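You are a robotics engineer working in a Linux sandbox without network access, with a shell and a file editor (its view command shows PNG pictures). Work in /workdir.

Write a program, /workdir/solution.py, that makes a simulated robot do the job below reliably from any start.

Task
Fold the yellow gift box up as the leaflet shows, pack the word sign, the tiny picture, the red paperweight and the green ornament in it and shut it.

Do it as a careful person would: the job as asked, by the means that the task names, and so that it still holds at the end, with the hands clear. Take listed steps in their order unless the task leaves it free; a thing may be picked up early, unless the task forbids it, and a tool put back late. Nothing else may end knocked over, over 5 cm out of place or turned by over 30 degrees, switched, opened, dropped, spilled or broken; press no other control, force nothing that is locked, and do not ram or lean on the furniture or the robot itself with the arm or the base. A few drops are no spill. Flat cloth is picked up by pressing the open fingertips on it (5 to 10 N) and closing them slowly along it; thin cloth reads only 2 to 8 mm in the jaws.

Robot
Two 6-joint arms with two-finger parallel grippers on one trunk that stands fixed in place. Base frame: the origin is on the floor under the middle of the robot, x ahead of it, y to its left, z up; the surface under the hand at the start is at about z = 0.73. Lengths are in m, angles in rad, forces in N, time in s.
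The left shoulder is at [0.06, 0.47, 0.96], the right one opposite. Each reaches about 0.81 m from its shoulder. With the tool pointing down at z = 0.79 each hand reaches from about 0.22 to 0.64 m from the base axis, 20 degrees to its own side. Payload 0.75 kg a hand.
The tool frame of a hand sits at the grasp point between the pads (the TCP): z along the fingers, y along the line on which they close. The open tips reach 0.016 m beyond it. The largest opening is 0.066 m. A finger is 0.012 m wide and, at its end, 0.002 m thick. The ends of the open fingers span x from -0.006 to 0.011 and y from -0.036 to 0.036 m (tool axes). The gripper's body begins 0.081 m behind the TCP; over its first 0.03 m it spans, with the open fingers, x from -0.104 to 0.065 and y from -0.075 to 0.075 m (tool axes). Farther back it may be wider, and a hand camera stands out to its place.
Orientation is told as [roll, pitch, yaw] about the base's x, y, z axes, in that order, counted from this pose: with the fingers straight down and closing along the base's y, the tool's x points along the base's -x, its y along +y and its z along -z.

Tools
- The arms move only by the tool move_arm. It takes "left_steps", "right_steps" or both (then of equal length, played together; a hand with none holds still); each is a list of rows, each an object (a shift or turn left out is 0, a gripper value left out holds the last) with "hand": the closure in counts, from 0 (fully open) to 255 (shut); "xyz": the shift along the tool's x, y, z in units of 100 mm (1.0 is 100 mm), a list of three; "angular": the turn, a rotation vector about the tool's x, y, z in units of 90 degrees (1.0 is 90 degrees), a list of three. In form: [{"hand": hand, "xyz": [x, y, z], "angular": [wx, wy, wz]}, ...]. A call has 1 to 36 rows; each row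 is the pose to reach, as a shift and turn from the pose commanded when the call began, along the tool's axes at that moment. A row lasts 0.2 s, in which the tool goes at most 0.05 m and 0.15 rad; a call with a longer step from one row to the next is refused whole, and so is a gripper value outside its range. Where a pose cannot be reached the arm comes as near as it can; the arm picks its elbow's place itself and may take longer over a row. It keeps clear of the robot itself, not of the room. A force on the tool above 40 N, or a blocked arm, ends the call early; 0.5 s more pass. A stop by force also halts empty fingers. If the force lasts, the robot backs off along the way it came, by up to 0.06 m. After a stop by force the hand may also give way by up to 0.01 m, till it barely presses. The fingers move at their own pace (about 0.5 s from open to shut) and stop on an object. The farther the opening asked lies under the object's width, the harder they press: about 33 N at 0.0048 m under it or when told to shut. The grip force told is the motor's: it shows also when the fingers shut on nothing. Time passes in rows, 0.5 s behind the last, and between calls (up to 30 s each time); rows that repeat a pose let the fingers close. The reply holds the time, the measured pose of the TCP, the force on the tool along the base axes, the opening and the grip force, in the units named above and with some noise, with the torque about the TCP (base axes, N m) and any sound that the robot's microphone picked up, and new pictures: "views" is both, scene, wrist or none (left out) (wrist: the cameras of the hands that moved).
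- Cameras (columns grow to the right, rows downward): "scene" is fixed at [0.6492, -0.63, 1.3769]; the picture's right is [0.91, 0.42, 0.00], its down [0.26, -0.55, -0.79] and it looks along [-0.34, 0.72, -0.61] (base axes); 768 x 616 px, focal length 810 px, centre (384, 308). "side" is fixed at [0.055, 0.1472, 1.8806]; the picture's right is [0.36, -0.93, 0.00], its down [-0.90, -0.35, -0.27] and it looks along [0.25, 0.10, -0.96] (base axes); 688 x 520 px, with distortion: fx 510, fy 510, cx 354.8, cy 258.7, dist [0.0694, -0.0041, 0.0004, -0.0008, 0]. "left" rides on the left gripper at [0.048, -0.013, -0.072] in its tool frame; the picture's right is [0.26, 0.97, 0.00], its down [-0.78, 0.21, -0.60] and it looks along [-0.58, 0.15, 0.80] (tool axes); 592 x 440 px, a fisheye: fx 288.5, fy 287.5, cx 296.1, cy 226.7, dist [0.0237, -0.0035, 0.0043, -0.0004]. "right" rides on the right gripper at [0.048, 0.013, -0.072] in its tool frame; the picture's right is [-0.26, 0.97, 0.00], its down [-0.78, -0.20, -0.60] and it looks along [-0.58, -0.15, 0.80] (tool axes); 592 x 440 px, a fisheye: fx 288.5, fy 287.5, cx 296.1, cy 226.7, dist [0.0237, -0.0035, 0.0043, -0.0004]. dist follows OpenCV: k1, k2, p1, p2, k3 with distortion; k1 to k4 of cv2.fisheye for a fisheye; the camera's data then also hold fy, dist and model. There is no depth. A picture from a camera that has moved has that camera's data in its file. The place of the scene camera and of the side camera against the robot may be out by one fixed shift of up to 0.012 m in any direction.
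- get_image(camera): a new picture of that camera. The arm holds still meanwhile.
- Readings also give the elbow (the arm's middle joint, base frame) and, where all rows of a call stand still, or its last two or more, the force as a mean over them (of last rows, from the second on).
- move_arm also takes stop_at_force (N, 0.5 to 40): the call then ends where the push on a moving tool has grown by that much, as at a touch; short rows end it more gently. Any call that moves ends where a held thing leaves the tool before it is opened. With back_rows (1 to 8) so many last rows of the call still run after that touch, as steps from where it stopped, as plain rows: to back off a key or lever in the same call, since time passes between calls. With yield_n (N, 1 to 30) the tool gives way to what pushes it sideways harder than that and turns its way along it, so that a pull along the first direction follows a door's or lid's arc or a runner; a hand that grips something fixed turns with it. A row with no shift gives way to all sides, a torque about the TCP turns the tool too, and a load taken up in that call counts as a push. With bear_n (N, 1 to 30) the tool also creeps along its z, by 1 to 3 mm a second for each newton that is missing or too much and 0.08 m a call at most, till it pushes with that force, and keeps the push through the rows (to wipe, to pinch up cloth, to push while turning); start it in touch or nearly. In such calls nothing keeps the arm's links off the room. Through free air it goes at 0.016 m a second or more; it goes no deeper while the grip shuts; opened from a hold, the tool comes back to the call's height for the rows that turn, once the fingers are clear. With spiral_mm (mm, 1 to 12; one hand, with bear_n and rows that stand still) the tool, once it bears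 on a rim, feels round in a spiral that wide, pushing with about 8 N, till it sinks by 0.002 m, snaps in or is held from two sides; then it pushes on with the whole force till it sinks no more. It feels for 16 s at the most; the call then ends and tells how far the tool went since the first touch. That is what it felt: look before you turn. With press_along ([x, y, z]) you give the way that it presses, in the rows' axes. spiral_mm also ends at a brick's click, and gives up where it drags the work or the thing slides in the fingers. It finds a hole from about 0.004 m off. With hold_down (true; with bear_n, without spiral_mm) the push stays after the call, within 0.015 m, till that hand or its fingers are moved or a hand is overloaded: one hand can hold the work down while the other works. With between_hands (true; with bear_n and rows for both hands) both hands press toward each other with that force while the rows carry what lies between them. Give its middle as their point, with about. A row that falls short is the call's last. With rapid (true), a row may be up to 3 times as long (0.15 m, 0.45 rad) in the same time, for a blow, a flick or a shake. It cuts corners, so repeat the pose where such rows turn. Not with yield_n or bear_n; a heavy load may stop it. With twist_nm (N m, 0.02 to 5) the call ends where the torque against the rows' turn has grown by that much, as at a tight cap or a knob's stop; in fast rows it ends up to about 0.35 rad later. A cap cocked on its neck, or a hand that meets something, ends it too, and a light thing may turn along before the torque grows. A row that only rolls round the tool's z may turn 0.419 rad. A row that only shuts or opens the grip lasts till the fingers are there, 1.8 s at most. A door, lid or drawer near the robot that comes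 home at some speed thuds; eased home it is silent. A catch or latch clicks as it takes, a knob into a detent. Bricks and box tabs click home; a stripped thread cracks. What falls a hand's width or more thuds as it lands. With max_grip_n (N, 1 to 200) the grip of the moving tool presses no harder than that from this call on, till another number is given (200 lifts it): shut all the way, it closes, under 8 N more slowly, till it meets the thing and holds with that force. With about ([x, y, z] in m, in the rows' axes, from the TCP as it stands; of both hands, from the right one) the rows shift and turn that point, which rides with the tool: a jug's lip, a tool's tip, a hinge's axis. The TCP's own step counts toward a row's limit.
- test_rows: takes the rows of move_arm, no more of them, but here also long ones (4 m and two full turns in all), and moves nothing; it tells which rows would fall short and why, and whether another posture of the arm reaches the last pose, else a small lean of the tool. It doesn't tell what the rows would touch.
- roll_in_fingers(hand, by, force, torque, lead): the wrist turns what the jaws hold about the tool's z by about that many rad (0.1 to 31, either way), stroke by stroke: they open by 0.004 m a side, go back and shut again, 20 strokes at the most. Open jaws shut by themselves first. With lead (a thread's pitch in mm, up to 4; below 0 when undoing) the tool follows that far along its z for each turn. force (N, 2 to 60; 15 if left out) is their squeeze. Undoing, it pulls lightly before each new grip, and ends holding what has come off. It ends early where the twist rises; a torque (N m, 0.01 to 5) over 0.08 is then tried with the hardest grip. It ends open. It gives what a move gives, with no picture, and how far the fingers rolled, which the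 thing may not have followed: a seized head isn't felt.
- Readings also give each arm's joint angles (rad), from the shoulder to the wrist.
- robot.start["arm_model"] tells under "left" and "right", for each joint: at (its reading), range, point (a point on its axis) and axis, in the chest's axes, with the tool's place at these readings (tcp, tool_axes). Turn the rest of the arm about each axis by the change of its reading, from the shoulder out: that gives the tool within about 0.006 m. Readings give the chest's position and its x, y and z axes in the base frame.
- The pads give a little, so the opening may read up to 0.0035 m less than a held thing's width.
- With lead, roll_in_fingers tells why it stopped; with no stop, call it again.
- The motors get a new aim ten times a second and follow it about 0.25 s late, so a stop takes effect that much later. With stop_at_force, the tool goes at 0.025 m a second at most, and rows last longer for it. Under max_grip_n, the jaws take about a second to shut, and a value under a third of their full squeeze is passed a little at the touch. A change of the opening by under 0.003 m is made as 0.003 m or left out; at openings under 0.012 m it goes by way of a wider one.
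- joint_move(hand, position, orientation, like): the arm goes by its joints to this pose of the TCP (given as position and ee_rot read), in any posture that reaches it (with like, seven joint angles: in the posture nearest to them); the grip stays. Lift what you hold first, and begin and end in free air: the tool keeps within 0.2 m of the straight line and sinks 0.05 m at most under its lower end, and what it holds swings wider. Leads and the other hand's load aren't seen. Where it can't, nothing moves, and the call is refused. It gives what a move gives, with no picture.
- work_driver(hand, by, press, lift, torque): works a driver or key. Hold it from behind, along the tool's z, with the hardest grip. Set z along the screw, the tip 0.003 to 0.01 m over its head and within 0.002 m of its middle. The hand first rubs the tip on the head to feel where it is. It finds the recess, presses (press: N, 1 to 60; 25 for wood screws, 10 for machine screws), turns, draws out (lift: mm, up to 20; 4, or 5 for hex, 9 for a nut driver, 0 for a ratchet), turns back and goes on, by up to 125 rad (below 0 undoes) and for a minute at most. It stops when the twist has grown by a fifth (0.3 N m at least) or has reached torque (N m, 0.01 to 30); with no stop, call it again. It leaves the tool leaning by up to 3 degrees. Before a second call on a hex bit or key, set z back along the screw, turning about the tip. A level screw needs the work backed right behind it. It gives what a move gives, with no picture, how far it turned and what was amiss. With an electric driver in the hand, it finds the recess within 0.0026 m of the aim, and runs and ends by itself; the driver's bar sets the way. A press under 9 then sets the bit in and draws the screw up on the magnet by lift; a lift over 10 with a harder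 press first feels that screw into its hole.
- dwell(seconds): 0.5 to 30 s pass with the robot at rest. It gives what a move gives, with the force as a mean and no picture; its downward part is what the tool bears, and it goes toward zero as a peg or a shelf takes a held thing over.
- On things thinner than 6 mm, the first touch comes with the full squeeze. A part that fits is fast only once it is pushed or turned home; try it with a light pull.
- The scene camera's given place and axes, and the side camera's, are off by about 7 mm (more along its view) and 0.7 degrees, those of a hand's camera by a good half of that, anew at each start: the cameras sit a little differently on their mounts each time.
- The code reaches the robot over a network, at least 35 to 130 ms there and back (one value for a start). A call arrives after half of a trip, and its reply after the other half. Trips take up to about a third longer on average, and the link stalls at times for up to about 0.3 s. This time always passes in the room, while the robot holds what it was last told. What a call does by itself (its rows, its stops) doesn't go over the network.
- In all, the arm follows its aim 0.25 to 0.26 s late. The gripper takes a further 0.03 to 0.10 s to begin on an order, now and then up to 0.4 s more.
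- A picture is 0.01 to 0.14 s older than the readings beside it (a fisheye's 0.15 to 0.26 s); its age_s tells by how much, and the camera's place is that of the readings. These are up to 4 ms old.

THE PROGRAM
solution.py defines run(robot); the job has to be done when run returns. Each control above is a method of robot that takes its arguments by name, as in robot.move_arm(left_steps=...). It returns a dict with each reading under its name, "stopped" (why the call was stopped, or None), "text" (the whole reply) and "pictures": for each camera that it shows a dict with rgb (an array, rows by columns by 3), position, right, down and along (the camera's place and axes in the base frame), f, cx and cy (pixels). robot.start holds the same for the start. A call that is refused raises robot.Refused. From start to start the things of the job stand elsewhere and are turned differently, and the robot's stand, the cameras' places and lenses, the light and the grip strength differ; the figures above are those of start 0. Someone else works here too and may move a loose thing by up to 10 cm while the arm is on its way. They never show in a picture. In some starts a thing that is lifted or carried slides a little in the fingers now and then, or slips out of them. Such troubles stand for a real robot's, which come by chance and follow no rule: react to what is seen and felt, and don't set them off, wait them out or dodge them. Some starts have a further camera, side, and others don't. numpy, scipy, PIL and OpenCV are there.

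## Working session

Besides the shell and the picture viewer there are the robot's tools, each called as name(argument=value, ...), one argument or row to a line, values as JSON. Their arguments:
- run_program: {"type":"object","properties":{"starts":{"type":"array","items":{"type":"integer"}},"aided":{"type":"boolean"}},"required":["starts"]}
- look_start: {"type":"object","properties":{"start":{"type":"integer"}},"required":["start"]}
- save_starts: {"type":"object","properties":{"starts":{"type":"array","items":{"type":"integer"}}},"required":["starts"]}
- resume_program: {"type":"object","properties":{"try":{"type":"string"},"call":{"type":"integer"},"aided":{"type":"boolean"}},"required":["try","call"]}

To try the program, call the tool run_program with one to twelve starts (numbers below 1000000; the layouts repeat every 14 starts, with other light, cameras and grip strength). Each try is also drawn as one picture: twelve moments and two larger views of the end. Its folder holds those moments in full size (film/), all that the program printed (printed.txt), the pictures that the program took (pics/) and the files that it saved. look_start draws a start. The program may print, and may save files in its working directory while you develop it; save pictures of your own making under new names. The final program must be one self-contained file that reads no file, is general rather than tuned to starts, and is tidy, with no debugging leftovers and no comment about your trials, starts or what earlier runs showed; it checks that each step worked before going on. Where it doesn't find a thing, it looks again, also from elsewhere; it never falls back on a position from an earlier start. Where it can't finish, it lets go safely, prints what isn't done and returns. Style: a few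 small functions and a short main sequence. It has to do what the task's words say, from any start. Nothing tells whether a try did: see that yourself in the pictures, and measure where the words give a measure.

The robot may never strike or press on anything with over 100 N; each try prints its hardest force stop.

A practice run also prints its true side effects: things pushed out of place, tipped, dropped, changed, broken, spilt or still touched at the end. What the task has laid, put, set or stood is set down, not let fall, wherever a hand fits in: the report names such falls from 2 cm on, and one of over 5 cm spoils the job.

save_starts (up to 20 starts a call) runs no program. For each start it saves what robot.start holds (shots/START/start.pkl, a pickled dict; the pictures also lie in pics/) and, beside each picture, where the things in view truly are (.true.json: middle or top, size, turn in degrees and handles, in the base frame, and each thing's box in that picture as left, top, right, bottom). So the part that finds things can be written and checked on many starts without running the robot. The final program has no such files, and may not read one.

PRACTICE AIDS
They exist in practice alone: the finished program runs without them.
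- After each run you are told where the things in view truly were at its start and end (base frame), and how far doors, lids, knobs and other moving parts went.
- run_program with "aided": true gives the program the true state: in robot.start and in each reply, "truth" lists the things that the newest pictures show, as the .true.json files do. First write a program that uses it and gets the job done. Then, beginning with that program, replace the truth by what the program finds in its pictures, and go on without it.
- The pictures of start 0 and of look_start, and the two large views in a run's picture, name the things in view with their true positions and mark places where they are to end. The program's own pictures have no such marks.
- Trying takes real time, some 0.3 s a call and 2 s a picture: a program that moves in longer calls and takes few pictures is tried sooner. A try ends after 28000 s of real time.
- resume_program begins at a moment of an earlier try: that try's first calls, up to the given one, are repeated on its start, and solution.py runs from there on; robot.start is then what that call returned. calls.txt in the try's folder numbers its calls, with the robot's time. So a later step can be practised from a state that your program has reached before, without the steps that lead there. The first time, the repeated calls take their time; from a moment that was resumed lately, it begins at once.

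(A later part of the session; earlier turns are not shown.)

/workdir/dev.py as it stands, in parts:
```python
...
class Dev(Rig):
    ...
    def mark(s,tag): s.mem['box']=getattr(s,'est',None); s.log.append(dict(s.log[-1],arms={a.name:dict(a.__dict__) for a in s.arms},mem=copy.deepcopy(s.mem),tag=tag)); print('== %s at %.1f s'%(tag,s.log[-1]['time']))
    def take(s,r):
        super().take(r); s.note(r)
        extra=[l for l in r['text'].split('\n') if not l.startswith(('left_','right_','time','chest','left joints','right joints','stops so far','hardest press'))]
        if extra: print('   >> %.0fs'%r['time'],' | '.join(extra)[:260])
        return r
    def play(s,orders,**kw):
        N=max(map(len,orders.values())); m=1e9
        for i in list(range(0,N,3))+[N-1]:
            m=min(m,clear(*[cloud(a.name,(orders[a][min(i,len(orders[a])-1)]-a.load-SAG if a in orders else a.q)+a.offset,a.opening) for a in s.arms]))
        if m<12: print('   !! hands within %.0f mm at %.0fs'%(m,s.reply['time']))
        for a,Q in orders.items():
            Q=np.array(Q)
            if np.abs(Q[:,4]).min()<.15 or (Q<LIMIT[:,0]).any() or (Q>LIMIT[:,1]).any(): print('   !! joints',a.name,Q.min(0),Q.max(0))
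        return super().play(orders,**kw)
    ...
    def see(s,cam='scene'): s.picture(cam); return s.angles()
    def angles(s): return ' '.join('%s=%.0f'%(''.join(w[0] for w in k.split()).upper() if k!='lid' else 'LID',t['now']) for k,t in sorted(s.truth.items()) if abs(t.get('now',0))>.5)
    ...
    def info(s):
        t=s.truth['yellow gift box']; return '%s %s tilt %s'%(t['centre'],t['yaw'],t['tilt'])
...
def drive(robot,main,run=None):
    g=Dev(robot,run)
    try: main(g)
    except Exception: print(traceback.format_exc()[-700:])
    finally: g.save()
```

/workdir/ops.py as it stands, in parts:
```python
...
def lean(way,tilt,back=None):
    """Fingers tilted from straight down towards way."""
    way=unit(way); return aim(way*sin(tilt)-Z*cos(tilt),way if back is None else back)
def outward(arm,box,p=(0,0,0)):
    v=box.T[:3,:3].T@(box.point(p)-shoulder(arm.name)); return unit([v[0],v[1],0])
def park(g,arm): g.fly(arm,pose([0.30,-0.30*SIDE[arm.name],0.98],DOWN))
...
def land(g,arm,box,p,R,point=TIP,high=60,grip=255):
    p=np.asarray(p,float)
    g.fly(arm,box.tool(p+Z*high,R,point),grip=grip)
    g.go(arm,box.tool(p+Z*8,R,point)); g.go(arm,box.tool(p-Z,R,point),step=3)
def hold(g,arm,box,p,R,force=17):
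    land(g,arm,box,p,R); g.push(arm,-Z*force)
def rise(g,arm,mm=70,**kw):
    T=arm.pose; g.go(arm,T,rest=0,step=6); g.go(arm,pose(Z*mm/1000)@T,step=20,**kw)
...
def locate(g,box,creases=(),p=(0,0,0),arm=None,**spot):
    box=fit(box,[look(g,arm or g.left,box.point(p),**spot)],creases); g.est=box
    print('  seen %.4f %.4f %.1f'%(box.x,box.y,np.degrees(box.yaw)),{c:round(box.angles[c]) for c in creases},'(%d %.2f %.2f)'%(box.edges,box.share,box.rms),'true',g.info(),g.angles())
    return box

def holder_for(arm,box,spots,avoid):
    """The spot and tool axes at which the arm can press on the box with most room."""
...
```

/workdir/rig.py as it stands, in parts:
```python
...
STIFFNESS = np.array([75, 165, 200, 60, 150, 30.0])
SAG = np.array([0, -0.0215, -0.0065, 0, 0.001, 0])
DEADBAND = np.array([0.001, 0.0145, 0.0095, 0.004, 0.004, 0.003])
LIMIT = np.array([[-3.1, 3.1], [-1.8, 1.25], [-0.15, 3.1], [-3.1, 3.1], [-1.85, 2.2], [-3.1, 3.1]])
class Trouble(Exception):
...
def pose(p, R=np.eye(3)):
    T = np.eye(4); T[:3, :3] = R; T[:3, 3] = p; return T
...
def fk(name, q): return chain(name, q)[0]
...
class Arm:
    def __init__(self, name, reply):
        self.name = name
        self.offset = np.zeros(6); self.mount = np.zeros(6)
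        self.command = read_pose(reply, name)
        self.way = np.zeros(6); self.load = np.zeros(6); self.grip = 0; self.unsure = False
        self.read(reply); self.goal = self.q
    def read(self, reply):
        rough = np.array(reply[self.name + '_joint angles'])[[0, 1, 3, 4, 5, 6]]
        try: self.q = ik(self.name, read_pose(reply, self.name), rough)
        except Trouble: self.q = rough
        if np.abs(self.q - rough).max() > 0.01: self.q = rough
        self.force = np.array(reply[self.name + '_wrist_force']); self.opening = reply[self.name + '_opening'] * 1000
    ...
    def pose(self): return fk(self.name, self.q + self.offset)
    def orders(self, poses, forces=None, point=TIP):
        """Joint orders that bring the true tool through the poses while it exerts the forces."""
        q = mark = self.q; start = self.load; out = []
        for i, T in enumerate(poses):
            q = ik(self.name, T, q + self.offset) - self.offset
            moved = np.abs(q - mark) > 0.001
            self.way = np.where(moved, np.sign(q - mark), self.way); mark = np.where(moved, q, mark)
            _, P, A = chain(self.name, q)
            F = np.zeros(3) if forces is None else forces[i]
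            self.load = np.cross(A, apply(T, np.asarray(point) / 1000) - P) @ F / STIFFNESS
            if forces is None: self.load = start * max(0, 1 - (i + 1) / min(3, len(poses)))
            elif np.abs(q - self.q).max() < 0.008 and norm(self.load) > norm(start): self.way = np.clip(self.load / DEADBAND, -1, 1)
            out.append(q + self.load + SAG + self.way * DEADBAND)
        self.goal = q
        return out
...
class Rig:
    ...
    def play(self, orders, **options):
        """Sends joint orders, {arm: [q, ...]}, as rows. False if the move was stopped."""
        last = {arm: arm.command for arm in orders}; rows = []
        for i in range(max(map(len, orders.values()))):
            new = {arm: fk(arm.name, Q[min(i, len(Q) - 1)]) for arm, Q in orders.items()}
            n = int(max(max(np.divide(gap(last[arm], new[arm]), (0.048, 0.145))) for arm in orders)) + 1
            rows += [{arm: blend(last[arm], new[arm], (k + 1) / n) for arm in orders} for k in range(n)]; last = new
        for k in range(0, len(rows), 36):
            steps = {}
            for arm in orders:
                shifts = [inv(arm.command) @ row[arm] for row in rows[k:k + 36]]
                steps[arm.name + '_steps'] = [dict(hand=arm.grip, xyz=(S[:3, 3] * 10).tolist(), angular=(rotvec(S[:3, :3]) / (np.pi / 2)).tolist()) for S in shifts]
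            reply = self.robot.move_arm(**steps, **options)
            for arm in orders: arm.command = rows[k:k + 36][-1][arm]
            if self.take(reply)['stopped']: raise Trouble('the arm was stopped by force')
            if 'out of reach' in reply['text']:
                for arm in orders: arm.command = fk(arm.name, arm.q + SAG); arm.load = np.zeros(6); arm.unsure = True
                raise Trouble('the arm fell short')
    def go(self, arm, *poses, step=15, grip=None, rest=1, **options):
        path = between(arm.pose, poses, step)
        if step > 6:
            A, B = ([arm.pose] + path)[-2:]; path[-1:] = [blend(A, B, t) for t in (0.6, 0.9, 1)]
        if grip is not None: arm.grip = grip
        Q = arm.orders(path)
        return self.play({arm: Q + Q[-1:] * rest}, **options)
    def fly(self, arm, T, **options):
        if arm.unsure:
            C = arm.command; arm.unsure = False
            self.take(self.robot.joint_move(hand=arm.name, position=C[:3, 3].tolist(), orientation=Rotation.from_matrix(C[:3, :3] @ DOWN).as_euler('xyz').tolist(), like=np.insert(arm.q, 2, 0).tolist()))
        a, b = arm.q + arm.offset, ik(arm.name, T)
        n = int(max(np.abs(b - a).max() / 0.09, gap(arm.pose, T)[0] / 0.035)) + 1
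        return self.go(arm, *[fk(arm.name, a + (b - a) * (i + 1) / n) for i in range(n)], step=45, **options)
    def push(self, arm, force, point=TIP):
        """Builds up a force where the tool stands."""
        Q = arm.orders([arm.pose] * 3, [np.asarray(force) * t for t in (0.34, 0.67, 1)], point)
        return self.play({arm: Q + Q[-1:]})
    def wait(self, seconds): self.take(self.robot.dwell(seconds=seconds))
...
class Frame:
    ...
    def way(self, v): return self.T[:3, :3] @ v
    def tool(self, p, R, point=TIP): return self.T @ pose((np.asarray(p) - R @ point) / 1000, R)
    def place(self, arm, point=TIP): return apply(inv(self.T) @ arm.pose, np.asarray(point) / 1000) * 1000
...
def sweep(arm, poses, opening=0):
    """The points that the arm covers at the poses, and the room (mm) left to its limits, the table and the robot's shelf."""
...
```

```bash
cd /workdir && python - <<'E'
import re
s=open('rig.py').read()
s=s.replace("""SAG = np.array([0, -0.0215, -0.0065, 0, 0.001, 0])
DEADBAND = np.array([0.001, 0.0145, 0.0095, 0.004, 0.004, 0.003])
""","""SAG = np.array([[0, 22, -13, 0, 8, 0], [0, -60, 35, 0, -20, 0]]) / 1000
DEADBAND = np.array([[1.4, 3.5, 7.5, 3.7, 3.2, 1.5], [0, 23, 0, 0, 0, 0]]) / 1000
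""")
s=s.replace("self.way = np.zeros(6); self.load","self.bias = np.zeros(6); self.way = np.zeros(6); self.load")
s=s.replace("""            F = np.zeros(3) if forces""","""            reach = np.array([1, np.hypot(*(P[4] - P[0])[:2])]); band = reach @ DEADBAND; self.sag = reach @ SAG + self.bias
            F = np.zeros(3) if forces""")
s=s.replace("np.clip(self.load / DEADBAND, -1, 1)","np.clip(self.load / band, -1, 1)").replace("out.append(q + self.load + SAG + self.way * DEADBAND)","out.append(q + self.load + self.sag + self.way * band)")
s=s.replace("fk(arm.name, arm.q + SAG)","fk(arm.name, arm.q + arm.sag)").replace("self.read(reply); self.goal = self.q","self.read(reply); self.goal = self.q; self.sag = np.zeros(6)")
s=s.replace("""    def go(self, arm, *poses, step=15, grip=None, rest=1, **options):""","""    def go(self, arm, *poses, step=15, grip=None, rest=1, free=True, **options):""")
s=s.replace("""        Q = arm.orders(path)
        return self.play({arm: Q + Q[-1:] * rest}, **options)""","""        start = arm.q; Q = arm.orders(path)
        self.play({arm: Q + Q[-1:] * rest}, **options)
        miss = arm.goal - arm.q
        if free and rest and np.abs(miss).max() < 0.03: arm.bias = arm.bias + miss * np.where(np.abs(arm.q - start) > 0.004, 0.45, 0.15)""")
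open('rig.py','w').write(s)
s=open('dev.py').read()
s=s.replace("-a.load-SAG if","-a.load-a.sag if").replace("'hardest press'","'hardest press'").replace("extra=[l for l in r['text'].split('\\n') if not l.startswith(","extra=[l for l in r['text'].split('\\n') if not l.strip().startswith(")
open('dev.py','w').write(s)
E
grep -n "extra" dev.py | head -3
cat >> ops.py <<'E'

def plan_lift(g,box,edges,spots,pairs,tilt=8):
    """Chooses who lifts where and who holds. edges: (point, way towards the crease)."""
    best=(-np.inf,)
    for arm,other in pairs:
        for rank,(p,u) in enumerate(edges):
            for k in (1,-1):
                R=lean(u,tilt,np.cross(Z,u)*k); pt=np.array([0,-33*np.sign(R[:,1]@u),16]); p=np.asarray(p,float)
                P,room=sweep(arm,[box.tool(p+d,R,pt) for d in (-5*u,Z*30+5*u,Z*60-20*u)],66)
                if min(room,30)-rank>best[0]:
                    score,hr,hp,HR,how=holder_for(other,box,spots,P); score=min(score,room)-rank
                    if score>best[0]: best=(score,arm,other,p,u,R,hp,HR,(round(room),round(hr),how))
    print('  plan %.0f'%best[0],best[1].name,best[3],best[6],best[8]); return best[1:8]
def finger(arm,R,u): return np.array([0,-arm.opening/2*np.sign(R[:,1]@u),16])
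def jaw_lift(g,box,arm,p,u,R,force=6,press=5,rate=5,high=20,inward=0.0,lever=39.5):
    pt=np.array([0,-33*np.sign(R[:,1]@u),16]); rep=lambda t:print(t,(box.place(arm,finger(arm,R,u))-p)@np.array([u,Z]).T,'%.0f'%arm.opening,end='; ')
    g.fly(arm,box.tool(p-4*u+Z*50,R,pt),grip=0); g.go(arm,box.tool(p-4*u+Z*18,R,pt)); g.go(arm,box.tool(p-4*u+Z*6,R,pt),step=4); rep('  over')
    path=[box.tool(p-4*u+Z*h,R,pt) for h in (4,2,0,0,0,0)]; Q=arm.orders(path,[-Z*press*t for t in (0,0,.3,.6,1,1)],pt); g.play({arm:Q}); rep('down')
    arm.grip=255; g.play({arm:Q[-1:]*6},max_grip_n=force); rep('shut'); print('%.1fN'%g.reply[arm.name+'_grasp_force'],end=' ')
    T=path[-1]; hs=np.arange(rate,high+.1,rate)
    Q=arm.orders([pose(box.way(Z*h+u*inward*h)/1000)@T for h in hs],[Z*min(2,h/5) for h in hs],pt); g.play({arm:Q+Q[-1:]},views='wrist'); rep('up'); print(g.angles(),end=' ')
    arm.grip=0; g.play({arm:Q[-1:]*3},max_grip_n=200); g.go(arm,box.tool(p-15*u+Z*50,R,pt),views='wrist'); print('->',g.angles(),g.info())
E
cat > solution.py <<'E'
import sys; sys.path.insert(0,'/workdir')
from dev import *; from ops import *
def run(robot): drive(robot,main,'016_start1')
def main(g):
    box=g.est; park(g,g.left); box=locate(g,box)
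    for s,name in ((-1,'left side'),(1,'right side')):
        arm,other,p,u,R,hp,HR=plan_lift(g,box,[((125*s,y,0),-s*X) for y in (0,-25,25,-50)],[(x*s,y,3) for x in (0,-25) for y in (0,-35,35)],[g.arms,g.arms[::-1]])
        park(g,arm); hold(g,other,box,hp,HR,15); print('  hold',box.place(other),other.force)
        for force,press,rate in ((3,3,5),(5,4,5),(8,5,5),(12,5,5)):
            print(force,press,rate,end=''); jaw_lift(g,box,arm,p,u,R,force,press,rate)
            if g.truth[name]['now']>5: break
        park(g,arm); rise(g,other); park(g,other); box=locate(g,box,[('side',s)]); g.mark('side')
E
```

```text
33:        extra=[l for l in r['text'].split('\n') if not l.strip().startswith(('left_','right_','time','chest','left joints','right joints','stops so far','hardest press'))]
34:        if extra: print('   >> %.0fs'%r['time'],' | '.join(extra)[:260])
```

resume_program(
  try="runs/016_start1",
  call=36,
  aided=true,
)

```text
start 1: the program ran to its end; ended at 329 s after 89 calls; force stops 0; side effects: none; picture: runs/020_start1/film.png
truly, at the start (base frame, m): yellow gift box middle [0.292, 0.093, 0.731], turned -47.0 degrees; word sign middle [0.559, -0.056, 0.75], turned -60.0 degrees; yellow gift box inside top [0.293, 0.094, 0.733], turned -47.0 degrees; tiny picture middle [0.596, -0.151, 0.748], turned -74.0 degrees; red paperweight middle [0.466, -0.092, 0.751], turned -52.0 degrees; green ornament middle [0.504, -0.179, 0.75], turned -86.0 degrees; yellow gift box back wall middle [0.358, 0.154, 0.731], turned to -0.0 degrees (shut 90.0, open 0.0); yellow gift box right back ear middle [0.429, 0.076, 0.731], turned to 0.0 degrees (shut 90.0, open 0.0); yellow gift box right side middle [0.363, 0.015, 0.731],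 turned to 0.0 degrees (shut 90.0, open 0.0); yellow gift box left back ear middle [0.287, 0.231, 0.731], turned to 0.0 degrees (shut 90.0, open 0.0); yellow gift box lid middle [0.421, 0.211, 0.731], turned to -0.0 degrees (shut 90.0, open 0.0); yellow gift box left side middle [0.221, 0.17, 0.731], turned to 0.0 degrees (shut 90.0, open 0.0); yellow gift box right front ear middle [0.296, -0.046, 0.731], turned to 0.0 degrees (shut 90.0, open 0.0); yellow gift box front wall middle [0.225, 0.032, 0.731], turned to -0.0 degrees (shut 90.0, open 0.0); yellow gift box right lid wing middle [0.488, 0.143, 0.731], turned to 0.0 degrees (shut 90.0, open 0.0); yellow gift box left lid wing middle [0.358, 0.283, 0.731], turned to 0.0 degrees (shut 90.0, open 0.0)
truly, at the end (base frame, m): yellow gift box middle [0.326, 0.127, 0.731], turned -49.0 degrees; word sign middle [0.559, -0.056, 0.75], turned -60.0 degrees; yellow gift box inside top [0.327, 0.128, 0.733], turned -49.0 degrees; tiny picture middle [0.596, -0.151, 0.748], turned -74.0 degrees; red paperweight middle [0.466, -0.092, 0.751], turned -52.0 degrees; green ornament middle [0.504, -0.179, 0.75], turned -86.0 degrees; yellow gift box left side middle [0.257, 0.206, 0.734], turned to 7.5 degrees (shut 90.0, open 0.0); yellow gift box back wall middle [0.394, 0.186, 0.731], turned to -0.0 degrees (shut 90.0, open 0.0); yellow gift box front wall middle [0.258, 0.068, 0.732], turned to 0.1 degrees (shut 90.0, open 0.0); yellow gift box left back ear middle [0.325, 0.265, 0.734], turned to 0.1 degrees (shut 90.0, open 0.0); yellow gift box left front ear middle [0.188, 0.147, 0.734], turned to 0.0 degrees (shut 90.0, open 0.0); yellow gift box wall top middle [0.24, 0.053, 0.732], turned to -0.0 degrees (shut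 90.0, open 0.0); yellow gift box right side middle [0.395, 0.047, 0.732], turned to 1.0 degrees (shut 90.0, open 0.0); yellow gift box inner wall middle [0.223, 0.038, 0.732], turned to -0.0 degrees (shut 90.0, open 0.0); yellow gift box right back ear middle [0.462, 0.106, 0.732], turned to 0.2 degrees (shut 90.0, open 0.0); yellow gift box right front ear middle [0.325, -0.012, 0.732], turned to 0.1 degrees (shut 90.0, open 0.0)
truly, parts that move: yellow gift box back wall turns from 90 (shut) to 0 (open) degrees: -0 at the start, -0 to 0.2 on the way, -0 at the end; yellow gift box right back ear turns from 90 (shut) to 0 (open) degrees: 0 at the start, 0 to 0.2 on the way, 0.2 at the end; yellow gift box right side turns from 90 (shut) to 0 (open) degrees: 0 at the start, 0 to 1 on the way, 1 at the end; yellow gift box left back ear turns from 90 (shut) to 0 (open) degrees: 0 at the start, 0 to 0.1 on the way, 0.1 at the end; yellow gift box lid turns from 90 (shut) to 0 (open) degrees: -0 at the start, -0 to -0 on the way, 0 at the end; yellow gift box left side turns from 90 (shut) to 0 (open) degrees: 0 at the start, 0 to 27.8 on the way, 7.5 at the end; yellow gift box right front ear turns from 90 (shut) to 0 (open) degrees: 0 at the start, 0 to 0.1 on the way, 0.1 at the end; yellow gift box front wall turns from 90 (shut) to 0 (open) degrees: -0 at the start, -0 to 0.1 on the way, 0.1 at the end
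restored 38 99.3 99.4 dragged
  seen 0.3294 0.1346 -47.4 {} (262 0.96 0.21) true [0.324, 0.127, 0.731] -48.0 tilt 0 
  plan 17 left [-125.   25.    0.] (0, -35, 3) (19, 29, (40, 35, -45))
  hold [  1.328 -33.05    6.9  ] [-0.8  0.  30.4]
3 3 5  over [-3.845  6.08 ] 66; down [-4.772 -0.757] 66; shut [-4.505 -0.493] 56; 2.0N up [13.564 24.616] 39;  ->  [0.325, 0.128, 0.731] -48.0 tilt 0
5 4 5  over [-5.392  5.734] 66; down [-5.292 -0.723] 66; shut [-5.135 -0.857] 52; 3.6N up [15.76  24.559] 35;  ->  [0.325, 0.128, 0.731] -48.0 tilt 0
8 5 5  over [-2.512  6.245] 66; down [-5.556 -0.64 ] 66; shut [-5.495 -0.802] 42; 6.2N up [18.452 24.657] 26;  ->  [0.325, 0.128, 0.731] -48.0 tilt 0
12 5 5  over [-5.418  5.555] 66; down [-1.969 -0.471] 66; shut [ 0.236 -0.81 ] 30; 11.0N up [ 6.195 17.72 ] 20; LS=28 -> LS=8 [0.327, 0.127, 0.731] -49.0 tilt 0
  seen 0.3317 0.1330 -48.3 {('side', -1): 5} (276 0.96 0.23) true [0.327, 0.126, 0.732] -49.0 tilt 0 LS=8
== side at 218.3 s
  plan 19 right [125. -50.   0.] (0, 0, 3) (28, 27, (30, -35, 45))
  hold [2.398 0.449 4.85 ] [-0.8 -1.2 21.1]
3 3 5  over [-3.654  4.823] 66; down [-3.714 -0.746] 66; shut [-0.056 -0.685] 29; 1.8N up [24.105 29.066] 11; LS=8 RS=1 -> LS=8 RS=1 [0.327, 0.126, 0.731] -49.0 tilt 0
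5 4 5  over [-3.711  7.169] 66; down [-4.128 -0.434] 66; shut [-3.939 -0.632] 22; 3.7N up [31.064 31.745] 0; LS=8 RS=1 -> LS=8 RS=1 [0.327, 0.126, 0.731] -49.0 tilt 0
8 5 5  over [-4.783  5.311] 66; down [-4.487 -0.609] 66; shut [ 0.105 -0.749] 20; 6.1N up [30.898 28.482] 0; LS=8 -> LS=8 [0.326, 0.126, 0.731] -49.0 tilt 0
12 5 5  over [-2.471  7.826] 66; down [-3.808 -0.593] 66; shut [ 0.623 -0.605] 17; 12.3N up [30.569 26.973] 0; LS=8 RS=1 -> LS=8 RS=1 [0.326, 0.126, 0.731] -49.0 tilt 0
  seen 0.3310 0.1341 -48.4 {('side', 1): 1} (280 0.97 0.18) true [0.326, 0.127, 0.731] -49.0 tilt 0 LS=8 RS=1
== side at 328.9 s
```

```bash
cd /workdir && cat > solution.py <<'E'
import sys; sys.path.insert(0,'/workdir')
from dev import *; from ops import *
def run(robot): drive(robot,main,'016_start1')
def ang(g): return {k:(t['now'],t['centre'][2]) for k,t in g.truth.items() if abs(t.get('now',0))>.25}
def main(g):
    box=g.est; park(g,g.left); box=locate(g,box); arm=g.left
    for p in ((0,0),(-78,0),(-78,55),(-92,0),(0,-62),(-75,180),(0,232)):
        p=np.array([*p,3.]); R=lean(outward(arm,box,p),3); land(g,arm,box,p,R)
        for F in (10,26):
            g.push(arm,-Z*F); g.see('left'); g.see('side') if 'side' in g.robot.start['pictures'] else 0; g.see(); print(p[:2],F,box.place(arm)[2].round(1),arm.force[2],ang(g))
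        rise(g,arm,30)
    p=np.array([-150,0,0.]); R=lean(outward(arm,box,p),3); land(g,arm,box,p,R)
    for F in (4,10,18,26,10,4): g.push(arm,-Z*F); print(F,box.place(arm)[2].round(2),arm.force[2],end='; ')
E
```

```text
(no output)
```

resume_program(
  try="runs/016_start1",
  call=36,
  aided=true,
)

```text
start 1: the program ran to its end; ended at 117 s after 10 calls; force stops 1, the hardest at 41 N; side effects: gift box is still touched; picture: runs/021_start1/film.png
truly, at the start (base frame, m): yellow gift box middle [0.292, 0.093, 0.731], turned -47.0 degrees; word sign middle [0.559, -0.056, 0.75], turned -60.0 degrees; yellow gift box inside top [0.293, 0.094, 0.733], turned -47.0 degrees; tiny picture middle [0.596, -0.151, 0.748], turned -74.0 degrees; red paperweight middle [0.466, -0.092, 0.751], turned -52.0 degrees; green ornament middle [0.504, -0.179, 0.75], turned -86.0 degrees; yellow gift box back wall middle [0.358, 0.154, 0.731], turned to -0.0 degrees (shut 90.0, open 0.0); yellow gift box right back ear middle [0.429, 0.076, 0.731], turned to 0.0 degrees (shut 90.0, open 0.0); yellow gift box right side middle [0.363, 0.015, 0.731], turned to 0.0 degrees (shut 90.0, open 0.0); yellow gift box left back ear middle [0.287, 0.231, 0.731], turned to 0.0 degrees (shut 90.0, open 0.0); yellow gift box lid middle [0.421, 0.211, 0.731], turned to -0.0 degrees (shut 90.0, open 0.0); yellow gift box left side middle [0.221, 0.17, 0.731], turned to 0.0 degrees (shut 90.0, open 0.0); yellow gift box right front ear middle [0.296, -0.046, 0.731], turned to 0.0 degrees (shut 90.0, open 0.0); yellow gift box front wall middle [0.225, 0.032, 0.731], turned to -0.0 degrees (shut 90.0, open 0.0); yellow gift box right lid wing middle [0.488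, 0.143, 0.731], turned to 0.0 degrees (shut 90.0, open 0.0); yellow gift box left lid wing middle [0.358, 0.283, 0.731], turned to 0.0 degrees (shut 90.0, open 0.0)
truly, at the end (base frame, m): yellow gift box middle [0.324, 0.127, 0.731], turned -48.0 degrees; word sign middle [0.559, -0.056, 0.75], turned -60.0 degrees; yellow gift box inside top [0.326, 0.128, 0.733], turned -48.0 degrees; tiny picture middle [0.596, -0.151, 0.748], turned -74.0 degrees; red paperweight middle [0.466, -0.092, 0.751], turned -52.0 degrees; green ornament middle [0.504, -0.179, 0.75], turned -86.0 degrees; yellow gift box back wall middle [0.392, 0.187, 0.732], turned to 0.1 degrees (shut 90.0, open 0.0); yellow gift box front wall middle [0.257, 0.067, 0.732], turned to 0.2 degrees (shut 90.0, open 0.0); yellow gift box left side middle [0.254, 0.205, 0.732], turned to 0.1 degrees (shut 90.0, open 0.0); yellow gift box right side middle [0.394, 0.048, 0.732], turned to 0.1 degrees (shut 90.0, open 0.0); yellow gift box wall top middle [0.24, 0.052, 0.732], turned to -0.0 degrees (shut 90.0, open 0.0); yellow gift box inner wall middle [0.223, 0.037, 0.732], turned to -0.0 degrees (shut 90.0, open 0.0); yellow gift box left back ear middle [0.321, 0.265, 0.732], turned to 0.4 degrees (shut 90.0, open 0.0); yellow gift box right back ear middle [0.461, 0.108, 0.732], turned to 0.4 degrees (shut 90.0, open 0.0); yellow gift box left front ear middle [0.186, 0.144, 0.732], turned to 0.0 degrees (shut 90.0, open 0.0); yellow gift box right front ear middle [0.326, -0.012, 0.732], turned to 0.0 degrees (shut 90.0, open 0.0)
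truly, parts that move: yellow gift box back wall turns from 90 (shut) to 0 (open) degrees: -0 at the start, -0 to 0.1 on the way, 0.1 at the end; yellow gift box right back ear turns from 90 (shut) to 0 (open) degrees: 0 at the start, 0 to 0.4 on the way, 0.4 at the end; yellow gift box right side turns from 90 (shut) to 0 (open) degrees: 0 at the start, 0 to 0.1 on the way, 0.1 at the end; yellow gift box left back ear turns from 90 (shut) to 0 (open) degrees: 0 at the start, 0 to 0.4 on the way, 0.4 at the end; yellow gift box lid turns from 90 (shut) to 0 (open) degrees: -0 at the start, -0 to -0 on the way, -0 at the end; yellow gift box left side turns from 90 (shut) to 0 (open) degrees: 0 at the start, 0 to 0.1 on the way, 0.1 at the end; yellow gift box right front ear turns from 90 (shut) to 0 (open) degrees: 0 at the start, 0 to 0 on the way, 0 at the end; yellow gift box front wall turns from 90 (shut) to 0 (open) degrees: -0 at the start, -0 to 0.2 on the way, 0.2 at the end
restored 38 99.3 99.4 dragged
  seen 0.3294 0.1345 -47.4 {} (270 0.96 0.19) true [0.324, 0.127, 0.731] -48.0 tilt 0 
[0. 0.] 10 1.8 18.3 {}
   >> 117s stopped in row 4 (left hand): the force on the tool passed its limit at 41 N (the readings are from after the stop); the commanded pose is now the measured one
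, line 10, in main
    g.push(arm,-Z*F); g.see('left'); g.see('side') if 'side' in g.robot.start['pictures'] else 0; g.see(); print(p[:2],F,box.place(arm)[2].round(1),arm.force[2],ang(g))
    ~~~~~~^^^^^^^^^^
  File "/workdir/rig.py", line 144, in push
    return self.play({arm: Q + Q[-1:]})
           ~~~~~~~~~^^^^^^^^^^^^^^^^^^^
  File "/workdir/dev.py", line 44, in play
    return super().play(orders,**kw)
           ~~~~~~~~~~~~^^^^^^^^^^^^^
  File "/workdir/rig.py", line 121, in play
    if self.take(reply)['stopped']: raise Trouble('the arm was stopped by force')
                                    ^^^^^^^^^^^^^^^^^^^^^^^^^^^^^^^^^^^^^^^^^^^^^
rig.Trouble: the arm was stopped by force
```

```bash
cd /workdir && sed -i 's/for F in (10,26):/for F in (20,):/; s/(4,10,18,26,10,4)/(3,8,14,20,8,3)/' solution.py && python - <<'E'
s=open('/workdir/dev.py').read()
s=s.replace("except Exception: print(traceback.format_exc()[-700:])","except Exception as e: print('FAILED',repr(e),[(f.name,f.lineno) for f in traceback.extract_tb(e.__traceback__)])")
open('/workdir/dev.py','w').write(s)
E
```

```text
(no output)
```

resume_program(
  try="runs/016_start1",
  call=36,
  aided=true,
)

```text
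start 1: the program ran to its end; ended at 181 s after 61 calls; force stops 0; side effects: none; picture: runs/022_start1/film.png
truly, at the start (base frame, m): yellow gift box middle [0.292, 0.093, 0.731], turned -47.0 degrees; word sign middle [0.559, -0.056, 0.75], turned -60.0 degrees; yellow gift box inside top [0.293, 0.094, 0.733], turned -47.0 degrees; tiny picture middle [0.596, -0.151, 0.748], turned -74.0 degrees; red paperweight middle [0.466, -0.092, 0.751], turned -52.0 degrees; green ornament middle [0.504, -0.179, 0.75], turned -86.0 degrees; yellow gift box back wall middle [0.358, 0.154, 0.731], turned to -0.0 degrees (shut 90.0, open 0.0); yellow gift box right back ear middle [0.429, 0.076, 0.731], turned to 0.0 degrees (shut 90.0, open 0.0); yellow gift box right side middle [0.363, 0.015, 0.731], turned to 0.0 degrees (shut 90.0, open 0.0); yellow gift box left back ear middle [0.287, 0.231, 0.731], turned to 0.0 degrees (shut 90.0, open 0.0); yellow gift box lid middle [0.421, 0.211, 0.731], turned to -0.0 degrees (shut 90.0, open 0.0); yellow gift box left side middle [0.221, 0.17, 0.731], turned to 0.0 degrees (shut 90.0, open 0.0); yellow gift box right front ear middle [0.296, -0.046, 0.731], turned to 0.0 degrees (shut 90.0, open 0.0); yellow gift box front wall middle [0.225, 0.032, 0.731], turned to -0.0 degrees (shut 90.0, open 0.0); yellow gift box right lid wing middle [0.488, 0.143, 0.731], turned to 0.0 degrees (shut 90.0, open 0.0); yellow gift box left lid wing middle [0.358, 0.283, 0.731], turned to 0.0 degrees (shut 90.0, open 0.0)
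truly, at the end (base frame, m): yellow gift box middle [0.323, 0.128, 0.732], turned -48.0 degrees; word sign middle [0.559, -0.056, 0.75], turned -60.0 degrees; yellow gift box inside top [0.324, 0.129, 0.733], turned -48.0 degrees; tiny picture middle [0.596, -0.151, 0.748], turned -74.0 degrees; red paperweight middle [0.466, -0.092, 0.751], turned -52.0 degrees; green ornament middle [0.504, -0.179, 0.75], turned -86.0 degrees; yellow gift box left side middle [0.253, 0.207, 0.732], turned to 0.0 degrees (shut 90.0, open 0.0); yellow gift box left back ear middle [0.32, 0.266, 0.732], turned to 0.7 degrees (shut 90.0, open 0.0); yellow gift box left front ear middle [0.185, 0.146, 0.732], turned to 0.1 degrees (shut 90.0, open 0.0); yellow gift box back wall middle [0.39, 0.188, 0.732], turned to -0.1 degrees (shut 90.0, open 0.0); yellow gift box front wall middle [0.255, 0.068, 0.732], turned to 0.0 degrees (shut 90.0, open 0.0); yellow gift box left lid wing middle [0.392, 0.318, 0.732], turned to 0.3 degrees (shut 90.0, open 0.0); yellow gift box wall top middle [0.238, 0.053, 0.732], turned to -0.0 degrees (shut 90.0, open 0.0); yellow gift box inner wall middle [0.221, 0.038, 0.732], turned to -0.0 degrees (shut 90.0, open 0.0); yellow gift box lid middle [0.454, 0.245, 0.732], turned to 0.1 degrees (shut 90.0, open 0.0); yellow gift box right side middle [0.392, 0.05, 0.732], turned to 0.1 degrees (shut 90.0, open 0.0)
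truly, parts that move: yellow gift box back wall turns from 90 (shut) to 0 (open) degrees: -0 at the start, -0.2 to 0.3 on the way, -0.1 at the end; yellow gift box right back ear turns from 90 (shut) to 0 (open) degrees: 0 at the start, 0 to 0.1 on the way, 0.1 at the end; yellow gift box right side turns from 90 (shut) to 0 (open) degrees: 0 at the start, 0 to 0.1 on the way, 0.1 at the end; yellow gift box left back ear turns from 90 (shut) to 0 (open) degrees: 0 at the start, 0 to 0.7 on the way, 0.7 at the end; yellow gift box lid turns from 90 (shut) to 0 (open) degrees: -0 at the start, -0 to 0.1 on the way, 0.1 at the end; yellow gift box left side turns from 90 (shut) to 0 (open) degrees: 0 at the start, 0 to 0.3 on the way, 0 at the end; yellow gift box right front ear turns from 90 (shut) to 0 (open) degrees: 0 at the start, 0 to 0 on the way, 0 at the end; yellow gift box front wall turns from 90 (shut) to 0 (open) degrees: -0 at the start, -0 to 0.1 on the way, 0 at the end
restored 38 99.3 99.4 dragged
  seen 0.3293 0.1345 -47.5 {} (277 0.96 0.21) true [0.324, 0.127, 0.731] -48.0 tilt 0 
[0. 0.] 20 1.5 33.0 {}
[-78.   0.] 20 1.9 35.3 {}
[-78.  55.] 20 1.8 31.3 {'back wall': (0.3, 0.731), 'left back ear': (0.6, 0.732), 'left side': (0.3, 0.731)}
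[-92.   0.] 20 1.9 31.3 {'left back ear': (0.7, 0.732)}
[  0. -62.] 20 1.5 33.7 {'left back ear': (0.7, 0.732)}
[-75. 180.] 20 1.5 30.5 {'left back ear': (0.7, 0.732), 'left lid wing': (0.3, 0.731)}
[  0. 232.] 20 0.9 32.0 {'left back ear': (0.7, 0.732), 'left lid wing': (0.3, 0.731), 'lid flap': (0.3, 0.731)}
   >> 181s left hand out of reach, approached as far as the arm can: row 4 (row 4: the arm would meet the robot's body; short by 0.008 m and 0.0 rad)
FAILED Trouble('the arm fell short') [('drive', 56), ('main', 12), ('land', 29), ('go', 131), ('play', 44), ('play', 124)]
```

```bash
cd /workdir && cat > solution.py <<'E'
import sys; sys.path.insert(0,'/workdir')
from dev import *; from ops import *
def run(robot): drive(robot,main,'016_start1')
def main(g):
    box=g.est; park(g,g.left); box=locate(g,box); s=-1; name='left side'
    arm,other,p,u,R0,hp,HR=plan_lift(g,box,[((125*s,y,0),-s*X) for y in (25,)],[(x*s,y,3) for x in (0,-25) for y in (0,-35,35)],[g.arms])
    park(g,arm); hold(g,other,box,hp,HR,12); print('  hold',box.place(other),other.force); U=box.way(u)
    for tilt,N,P in ((3,6,3),(3,10,14),(1.5,10,14),(15,8,3),(35,8,12)):
        R=lean(u,tilt,-R0[:,0]); pt=np.array([0,-33*np.sign(R[:,1]@u),16])
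        def rep(t): g.see('left'); print('%s %.1f,%.1f a%.1f'%(t,*((box.place(arm,pt)-p)@np.array([u,Z]).T),g.truth[name]['now']),end='; ')
        def act(hs,F): Q=arm.orders([box.tool(p+Z*h,R,pt) for h in hs],[F]*len(hs),pt); g.play({arm:Q})
        print((tilt,N,P),end=' ')
        g.fly(arm,box.tool(p-3*u+Z*50,R,pt),grip=0); g.go(arm,box.tool(p-3*u+Z*18,R,pt)); g.go(arm,box.tool(p-3*u+Z*5,R,pt),step=4)
        Q=arm.orders([box.tool(p-3*u+Z*h,R,pt) for h in (3,1,0,0)],[-Z*t for t in (0,0,1,2)],pt); g.play({arm:Q}); rep('down')
        act([0]*4,U*N-Z*2); rep('push'); act([0]*4,U*N-Z*P); rep('press'); act([0]*4,U*N-Z*1); rep('ease')
        act([1,2,2],U*N+Z*.3); rep('2'); g.wait(2); rep('wait'); act([3,4,4],U*N+Z*.5); rep('4'); g.wait(2); rep('wait'); act([6,8,8],U*N+Z); rep('8'); print(g.info())
        g.go(arm,box.tool(p-5*u+Z*12,R,pt),box.tool(p-15*u+Z*50,R,pt)); g.see('left')
        if g.truth[name]['now']>3: break
E
```

```text
(no output)
```

resume_program(
  try="runs/016_start1",
  call=36,
  aided=true,
)

```text
start 1: the program ran to its end; ended at 236 s after 104 calls; force stops 0; side effects: gift box is still touched; picture: runs/023_start1/film.png
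truly, at the start (base frame, m): yellow gift box middle [0.292, 0.093, 0.731], turned -47.0 degrees; word sign middle [0.559, -0.056, 0.75], turned -60.0 degrees; yellow gift box inside top [0.293, 0.094, 0.733], turned -47.0 degrees; tiny picture middle [0.596, -0.151, 0.748], turned -74.0 degrees; red paperweight middle [0.466, -0.092, 0.751], turned -52.0 degrees; green ornament middle [0.504, -0.179, 0.75], turned -86.0 degrees; yellow gift box back wall middle [0.358, 0.154, 0.731], turned to -0.0 degrees (shut 90.0, open 0.0); yellow gift box right back ear middle [0.429, 0.076, 0.731], turned to 0.0 degrees (shut 90.0, open 0.0); yellow gift box right side middle [0.363, 0.015, 0.731], turned to 0.0 degrees (shut 90.0, open 0.0); yellow gift box left back ear middle [0.287, 0.231, 0.731], turned to 0.0 degrees (shut 90.0, open 0.0); yellow gift box lid middle [0.421, 0.211, 0.731], turned to -0.0 degrees (shut 90.0, open 0.0); yellow gift box left side middle [0.221, 0.17, 0.731], turned to 0.0 degrees (shut 90.0, open 0.0); yellow gift box right front ear middle [0.296, -0.046, 0.731], turned to 0.0 degrees (shut 90.0, open 0.0); yellow gift box front wall middle [0.225, 0.032, 0.731], turned to -0.0 degrees (shut 90.0, open 0.0); yellow gift box right lid wing middle [0.488, 0.143, 0.731], turned to 0.0 degrees (shut 90.0, open 0.0); yellow gift box left lid wing middle [0.358, 0.283, 0.731], turned to 0.0 degrees (shut 90.0, open 0.0)
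truly, at the end (base frame, m): yellow gift box middle [0.33, 0.127, 0.731], turned -50.0 degrees; word sign middle [0.559, -0.056, 0.75], turned -60.0 degrees; yellow gift box inside top [0.331, 0.128, 0.733], turned -50.0 degrees; tiny picture middle [0.596, -0.151, 0.748], turned -74.0 degrees; red paperweight middle [0.466, -0.092, 0.751], turned -52.0 degrees; green ornament middle [0.504, -0.179, 0.75], turned -86.0 degrees; yellow gift box front wall middle [0.26, 0.069, 0.732], turned to 0.1 degrees (shut 90.0, open 0.0); yellow gift box left side middle [0.262, 0.208, 0.731], turned to 0.0 degrees (shut 90.0, open 0.0); yellow gift box wall top middle [0.243, 0.054, 0.732], turned to -0.0 degrees (shut 90.0, open 0.0); yellow gift box left back ear middle [0.331, 0.265, 0.732], turned to 0.1 degrees (shut 90.0, open 0.0); yellow gift box inner wall middle [0.226, 0.04, 0.732], turned to -0.0 degrees (shut 90.0, open 0.0); yellow gift box right side middle [0.397, 0.047, 0.732], turned to 0.1 degrees (shut 90.0, open 0.0); yellow gift box right front ear middle [0.327, -0.012, 0.732], turned to 0.0 degrees (shut 90.0, open 0.0); yellow gift box left front ear middle [0.192, 0.149, 0.732], turned to 0.1 degrees (shut 90.0, open 0.0); yellow gift box back wall middle [0.399, 0.185, 0.731], turned to 0.0 degrees (shut 90.0, open 0.0); yellow gift box right back ear middle [0.466, 0.104, 0.732], turned to 0.1 degrees (shut 90.0, open 0.0)
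truly, parts that move: yellow gift box back wall turns from 90 (shut) to 0 (open) degrees: -0 at the start, -0 to 0.1 on the way, 0 at the end; yellow gift box right back ear turns from 90 (shut) to 0 (open) degrees: 0 at the start, 0 to 0.1 on the way, 0.1 at the end; yellow gift box right side turns from 90 (shut) to 0 (open) degrees: 0 at the start, 0 to 0.1 on the way, 0.1 at the end; yellow gift box left back ear turns from 90 (shut) to 0 (open) degrees: 0 at the start, 0 to 0.1 on the way, 0.1 at the end; yellow gift box lid turns from 90 (shut) to 0 (open) degrees: -0 at the start, -0 to -0 on the way, -0 at the end; yellow gift box left side turns from 90 (shut) to 0 (open) degrees: 0 at the start, 0 to 10.2 on the way, 0 at the end; yellow gift box right front ear turns from 90 (shut) to 0 (open) degrees: 0 at the start, 0 to 0 on the way, 0 at the end; yellow gift box front wall turns from 90 (shut) to 0 (open) degrees: -0 at the start, -0 to 0.1 on the way, 0.1 at the end
restored 38 99.3 99.4 dragged
  seen 0.3294 0.1346 -47.4 {} (266 0.97 0.18) true [0.324, 0.127, 0.731] -48.0 tilt 0 
  plan 19 left [-125.   25.    0.] (0, -35, 3) (19, 29, (40, 35, -45))
  hold [  0.197 -31.729   6.648] [ 2.4  3.1 24.1]
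(3, 6, 3) down -3.2,-0.7 a0.1; push -0.8,0.4 a0.2; press -0.6,0.3 a0.0; ease -0.5,0.3 a0.1; 2 -0.1,2.3 a3.2; wait 0.1,2.9 a4.0; 4 0.4,4.1 a5.5; wait 0.6,4.6 a6.1; 8 1.0,7.3 a10.2; [0.326, 0.129, 0.731] -49.0 tilt 0
(3, 10, 14) down -0.1,-0.2 a0.0; push 1.8,1.6 a2.4; press 1.4,-1.0 a0.0; ease 3.6,0.1 a1.0; 2 3.6,2.6 a4.7; wait 3.8,3.2 a5.7; 4 4.1,5.3 a8.6; wait 4.2,5.7 a9.2; 8 11.7,14.8 a0.0; [0.329, 0.127, 0.731] -50.0 tilt 0
(1.5, 10, 14) down -1.4,0.4 a0.0; push 4.1,1.2 a0.1; press 3.7,-0.6 a0.0; ease 3.9,0.5 a1.4; 2 4.2,2.7 a4.4; wait 4.2,3.3 a5.7; 4 4.3,5.2 a8.2; wait 4.5,5.6 a8.9; 8 11.4,14.3 a0.0; [0.33, 0.127, 0.731] -50.0 tilt 0
(15, 8, 3)    !! joints left [0.859 0.3   2.404 0.008 0.128 1.529] [0.862 0.329 2.405 0.041 0.159 1.564]
   !! joints left [ 0.862  0.334  2.404 -0.002  0.109  1.575] [ 0.862  0.349  2.406 -0.     0.119  1.577]
down -3.1,-0.6 a0.0;    !! joints left [ 0.862  0.343  2.36  -0.002  0.11   1.573] [ 0.862  0.343  2.36  -0.002  0.11   1.573]
push 4.7,1.4 a0.1;    !! joints left [0.862 0.345 2.376 0.006 0.11  1.573] [0.862 0.345 2.376 0.006 0.11  1.573]
press 5.0,1.4 a0.1;    !! joints left [0.862 0.341 2.374 0.006 0.11  1.57 ] [0.862 0.341 2.374 0.006 0.11  1.57 ]
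ease 4.2,1.6 a0.1;    !! joints left [ 0.862  0.311  2.373 -0.001  0.113  1.572] [ 0.862  0.315  2.374 -0.001  0.116  1.573]
2 9.5,7.3 a0.0; wait 10.3,7.8 a0.0;    !! joints left [ 0.862  0.304  2.374 -0.     0.12   1.571] [ 0.862  0.327  2.374 -0.     0.123  1.572]
4 10.9,9.7 a0.0; wait 10.8,10.2 a0.0;    !! joints left [0.862 0.289 2.374 0.008 0.13  1.567] [0.862 0.316 2.374 0.009 0.137 1.568]
8 11.7,14.8 a0.0; [0.33, 0.127, 0.731] -50.0 tilt 0
   !! joints left [0.862 0.124 2.383 0.002 0.139 1.563] [0.863 0.274 2.44  0.017 0.282 1.571]
(35, 8, 12)    >> 236s left hand out of reach, approached as far as the arm can: row 2 (row 2: the arm would meet the robot's body; short by 0.004 m and 0.0 rad)
FAILED Trouble('the arm fell short') [('drive', 56), ('main', 13), ('go', 131), ('play', 44), ('play', 124)]
```

```bash
cd /workdir
cat lay.py | head -30; python lay.py
```

```text
from core import *; from geo import *; import json,glob
ims=[]
for s in range(14):
    T={}
    for f in glob.glob(f'shots/{s}/pics/*.true.json'):
        for v in json.load(open(f)).values():
            if isinstance(v,list):
                for x in v: T[x['name']]=x
    res=.003; f=f'shots/{s}/pics/000_scene.png'; p=loadpic(f)
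    im=rectify(p,(0,0),-np.pi/2,(-.6,.5),(0,.9),res,.73)[:,:,::-1].copy()
    px=lambda P:np.c_[(-P[:,1]+.6)/res,(.9-P[:,0])/res].round().astype(np.int32)
    b=T['yellow gift box']; O=np.vstack([HALF,HALF[::-1]*[-1,1]])/1e3@rz(D(b['yaw']))[:2,:2].T+b['centre'][:2]
    cv2.polylines(im,[px(O)],True,(0,0,255),1)
    for n in ['word sign','tiny picture','red paperweight','green ornament']:
        if n in T: cv2.circle(im,tuple(px(np.array([T[n]['centre']]))[0].tolist()),5,(255,0,0),1)
    for y in (-.47,.47):
        c=tuple(px(np.array([[.06,y]]))[0].tolist()); cv2.circle(im,c,int(.6/res),(0,255,0),1); cv2.circle(im,c,4,(0,255,0),-1)
    cv2.line(im,(0,int(.74/res)),(400,int(.74/res)),(255,255,0),1)
    cv2.putText(im,f"{s} {b['yaw']:.0f} {b['centre'][0]:.2f},{b['centre'][1]:.2f}",(3,15),0,.5,(255,255,255),2); ims.append(im)
ims+=[ims[0]*0]*2
cv2.imwrite('pics/m.png',np.vstack([np.hstack(ims[i:i+4]) for i in range(0,16,4)]))
```

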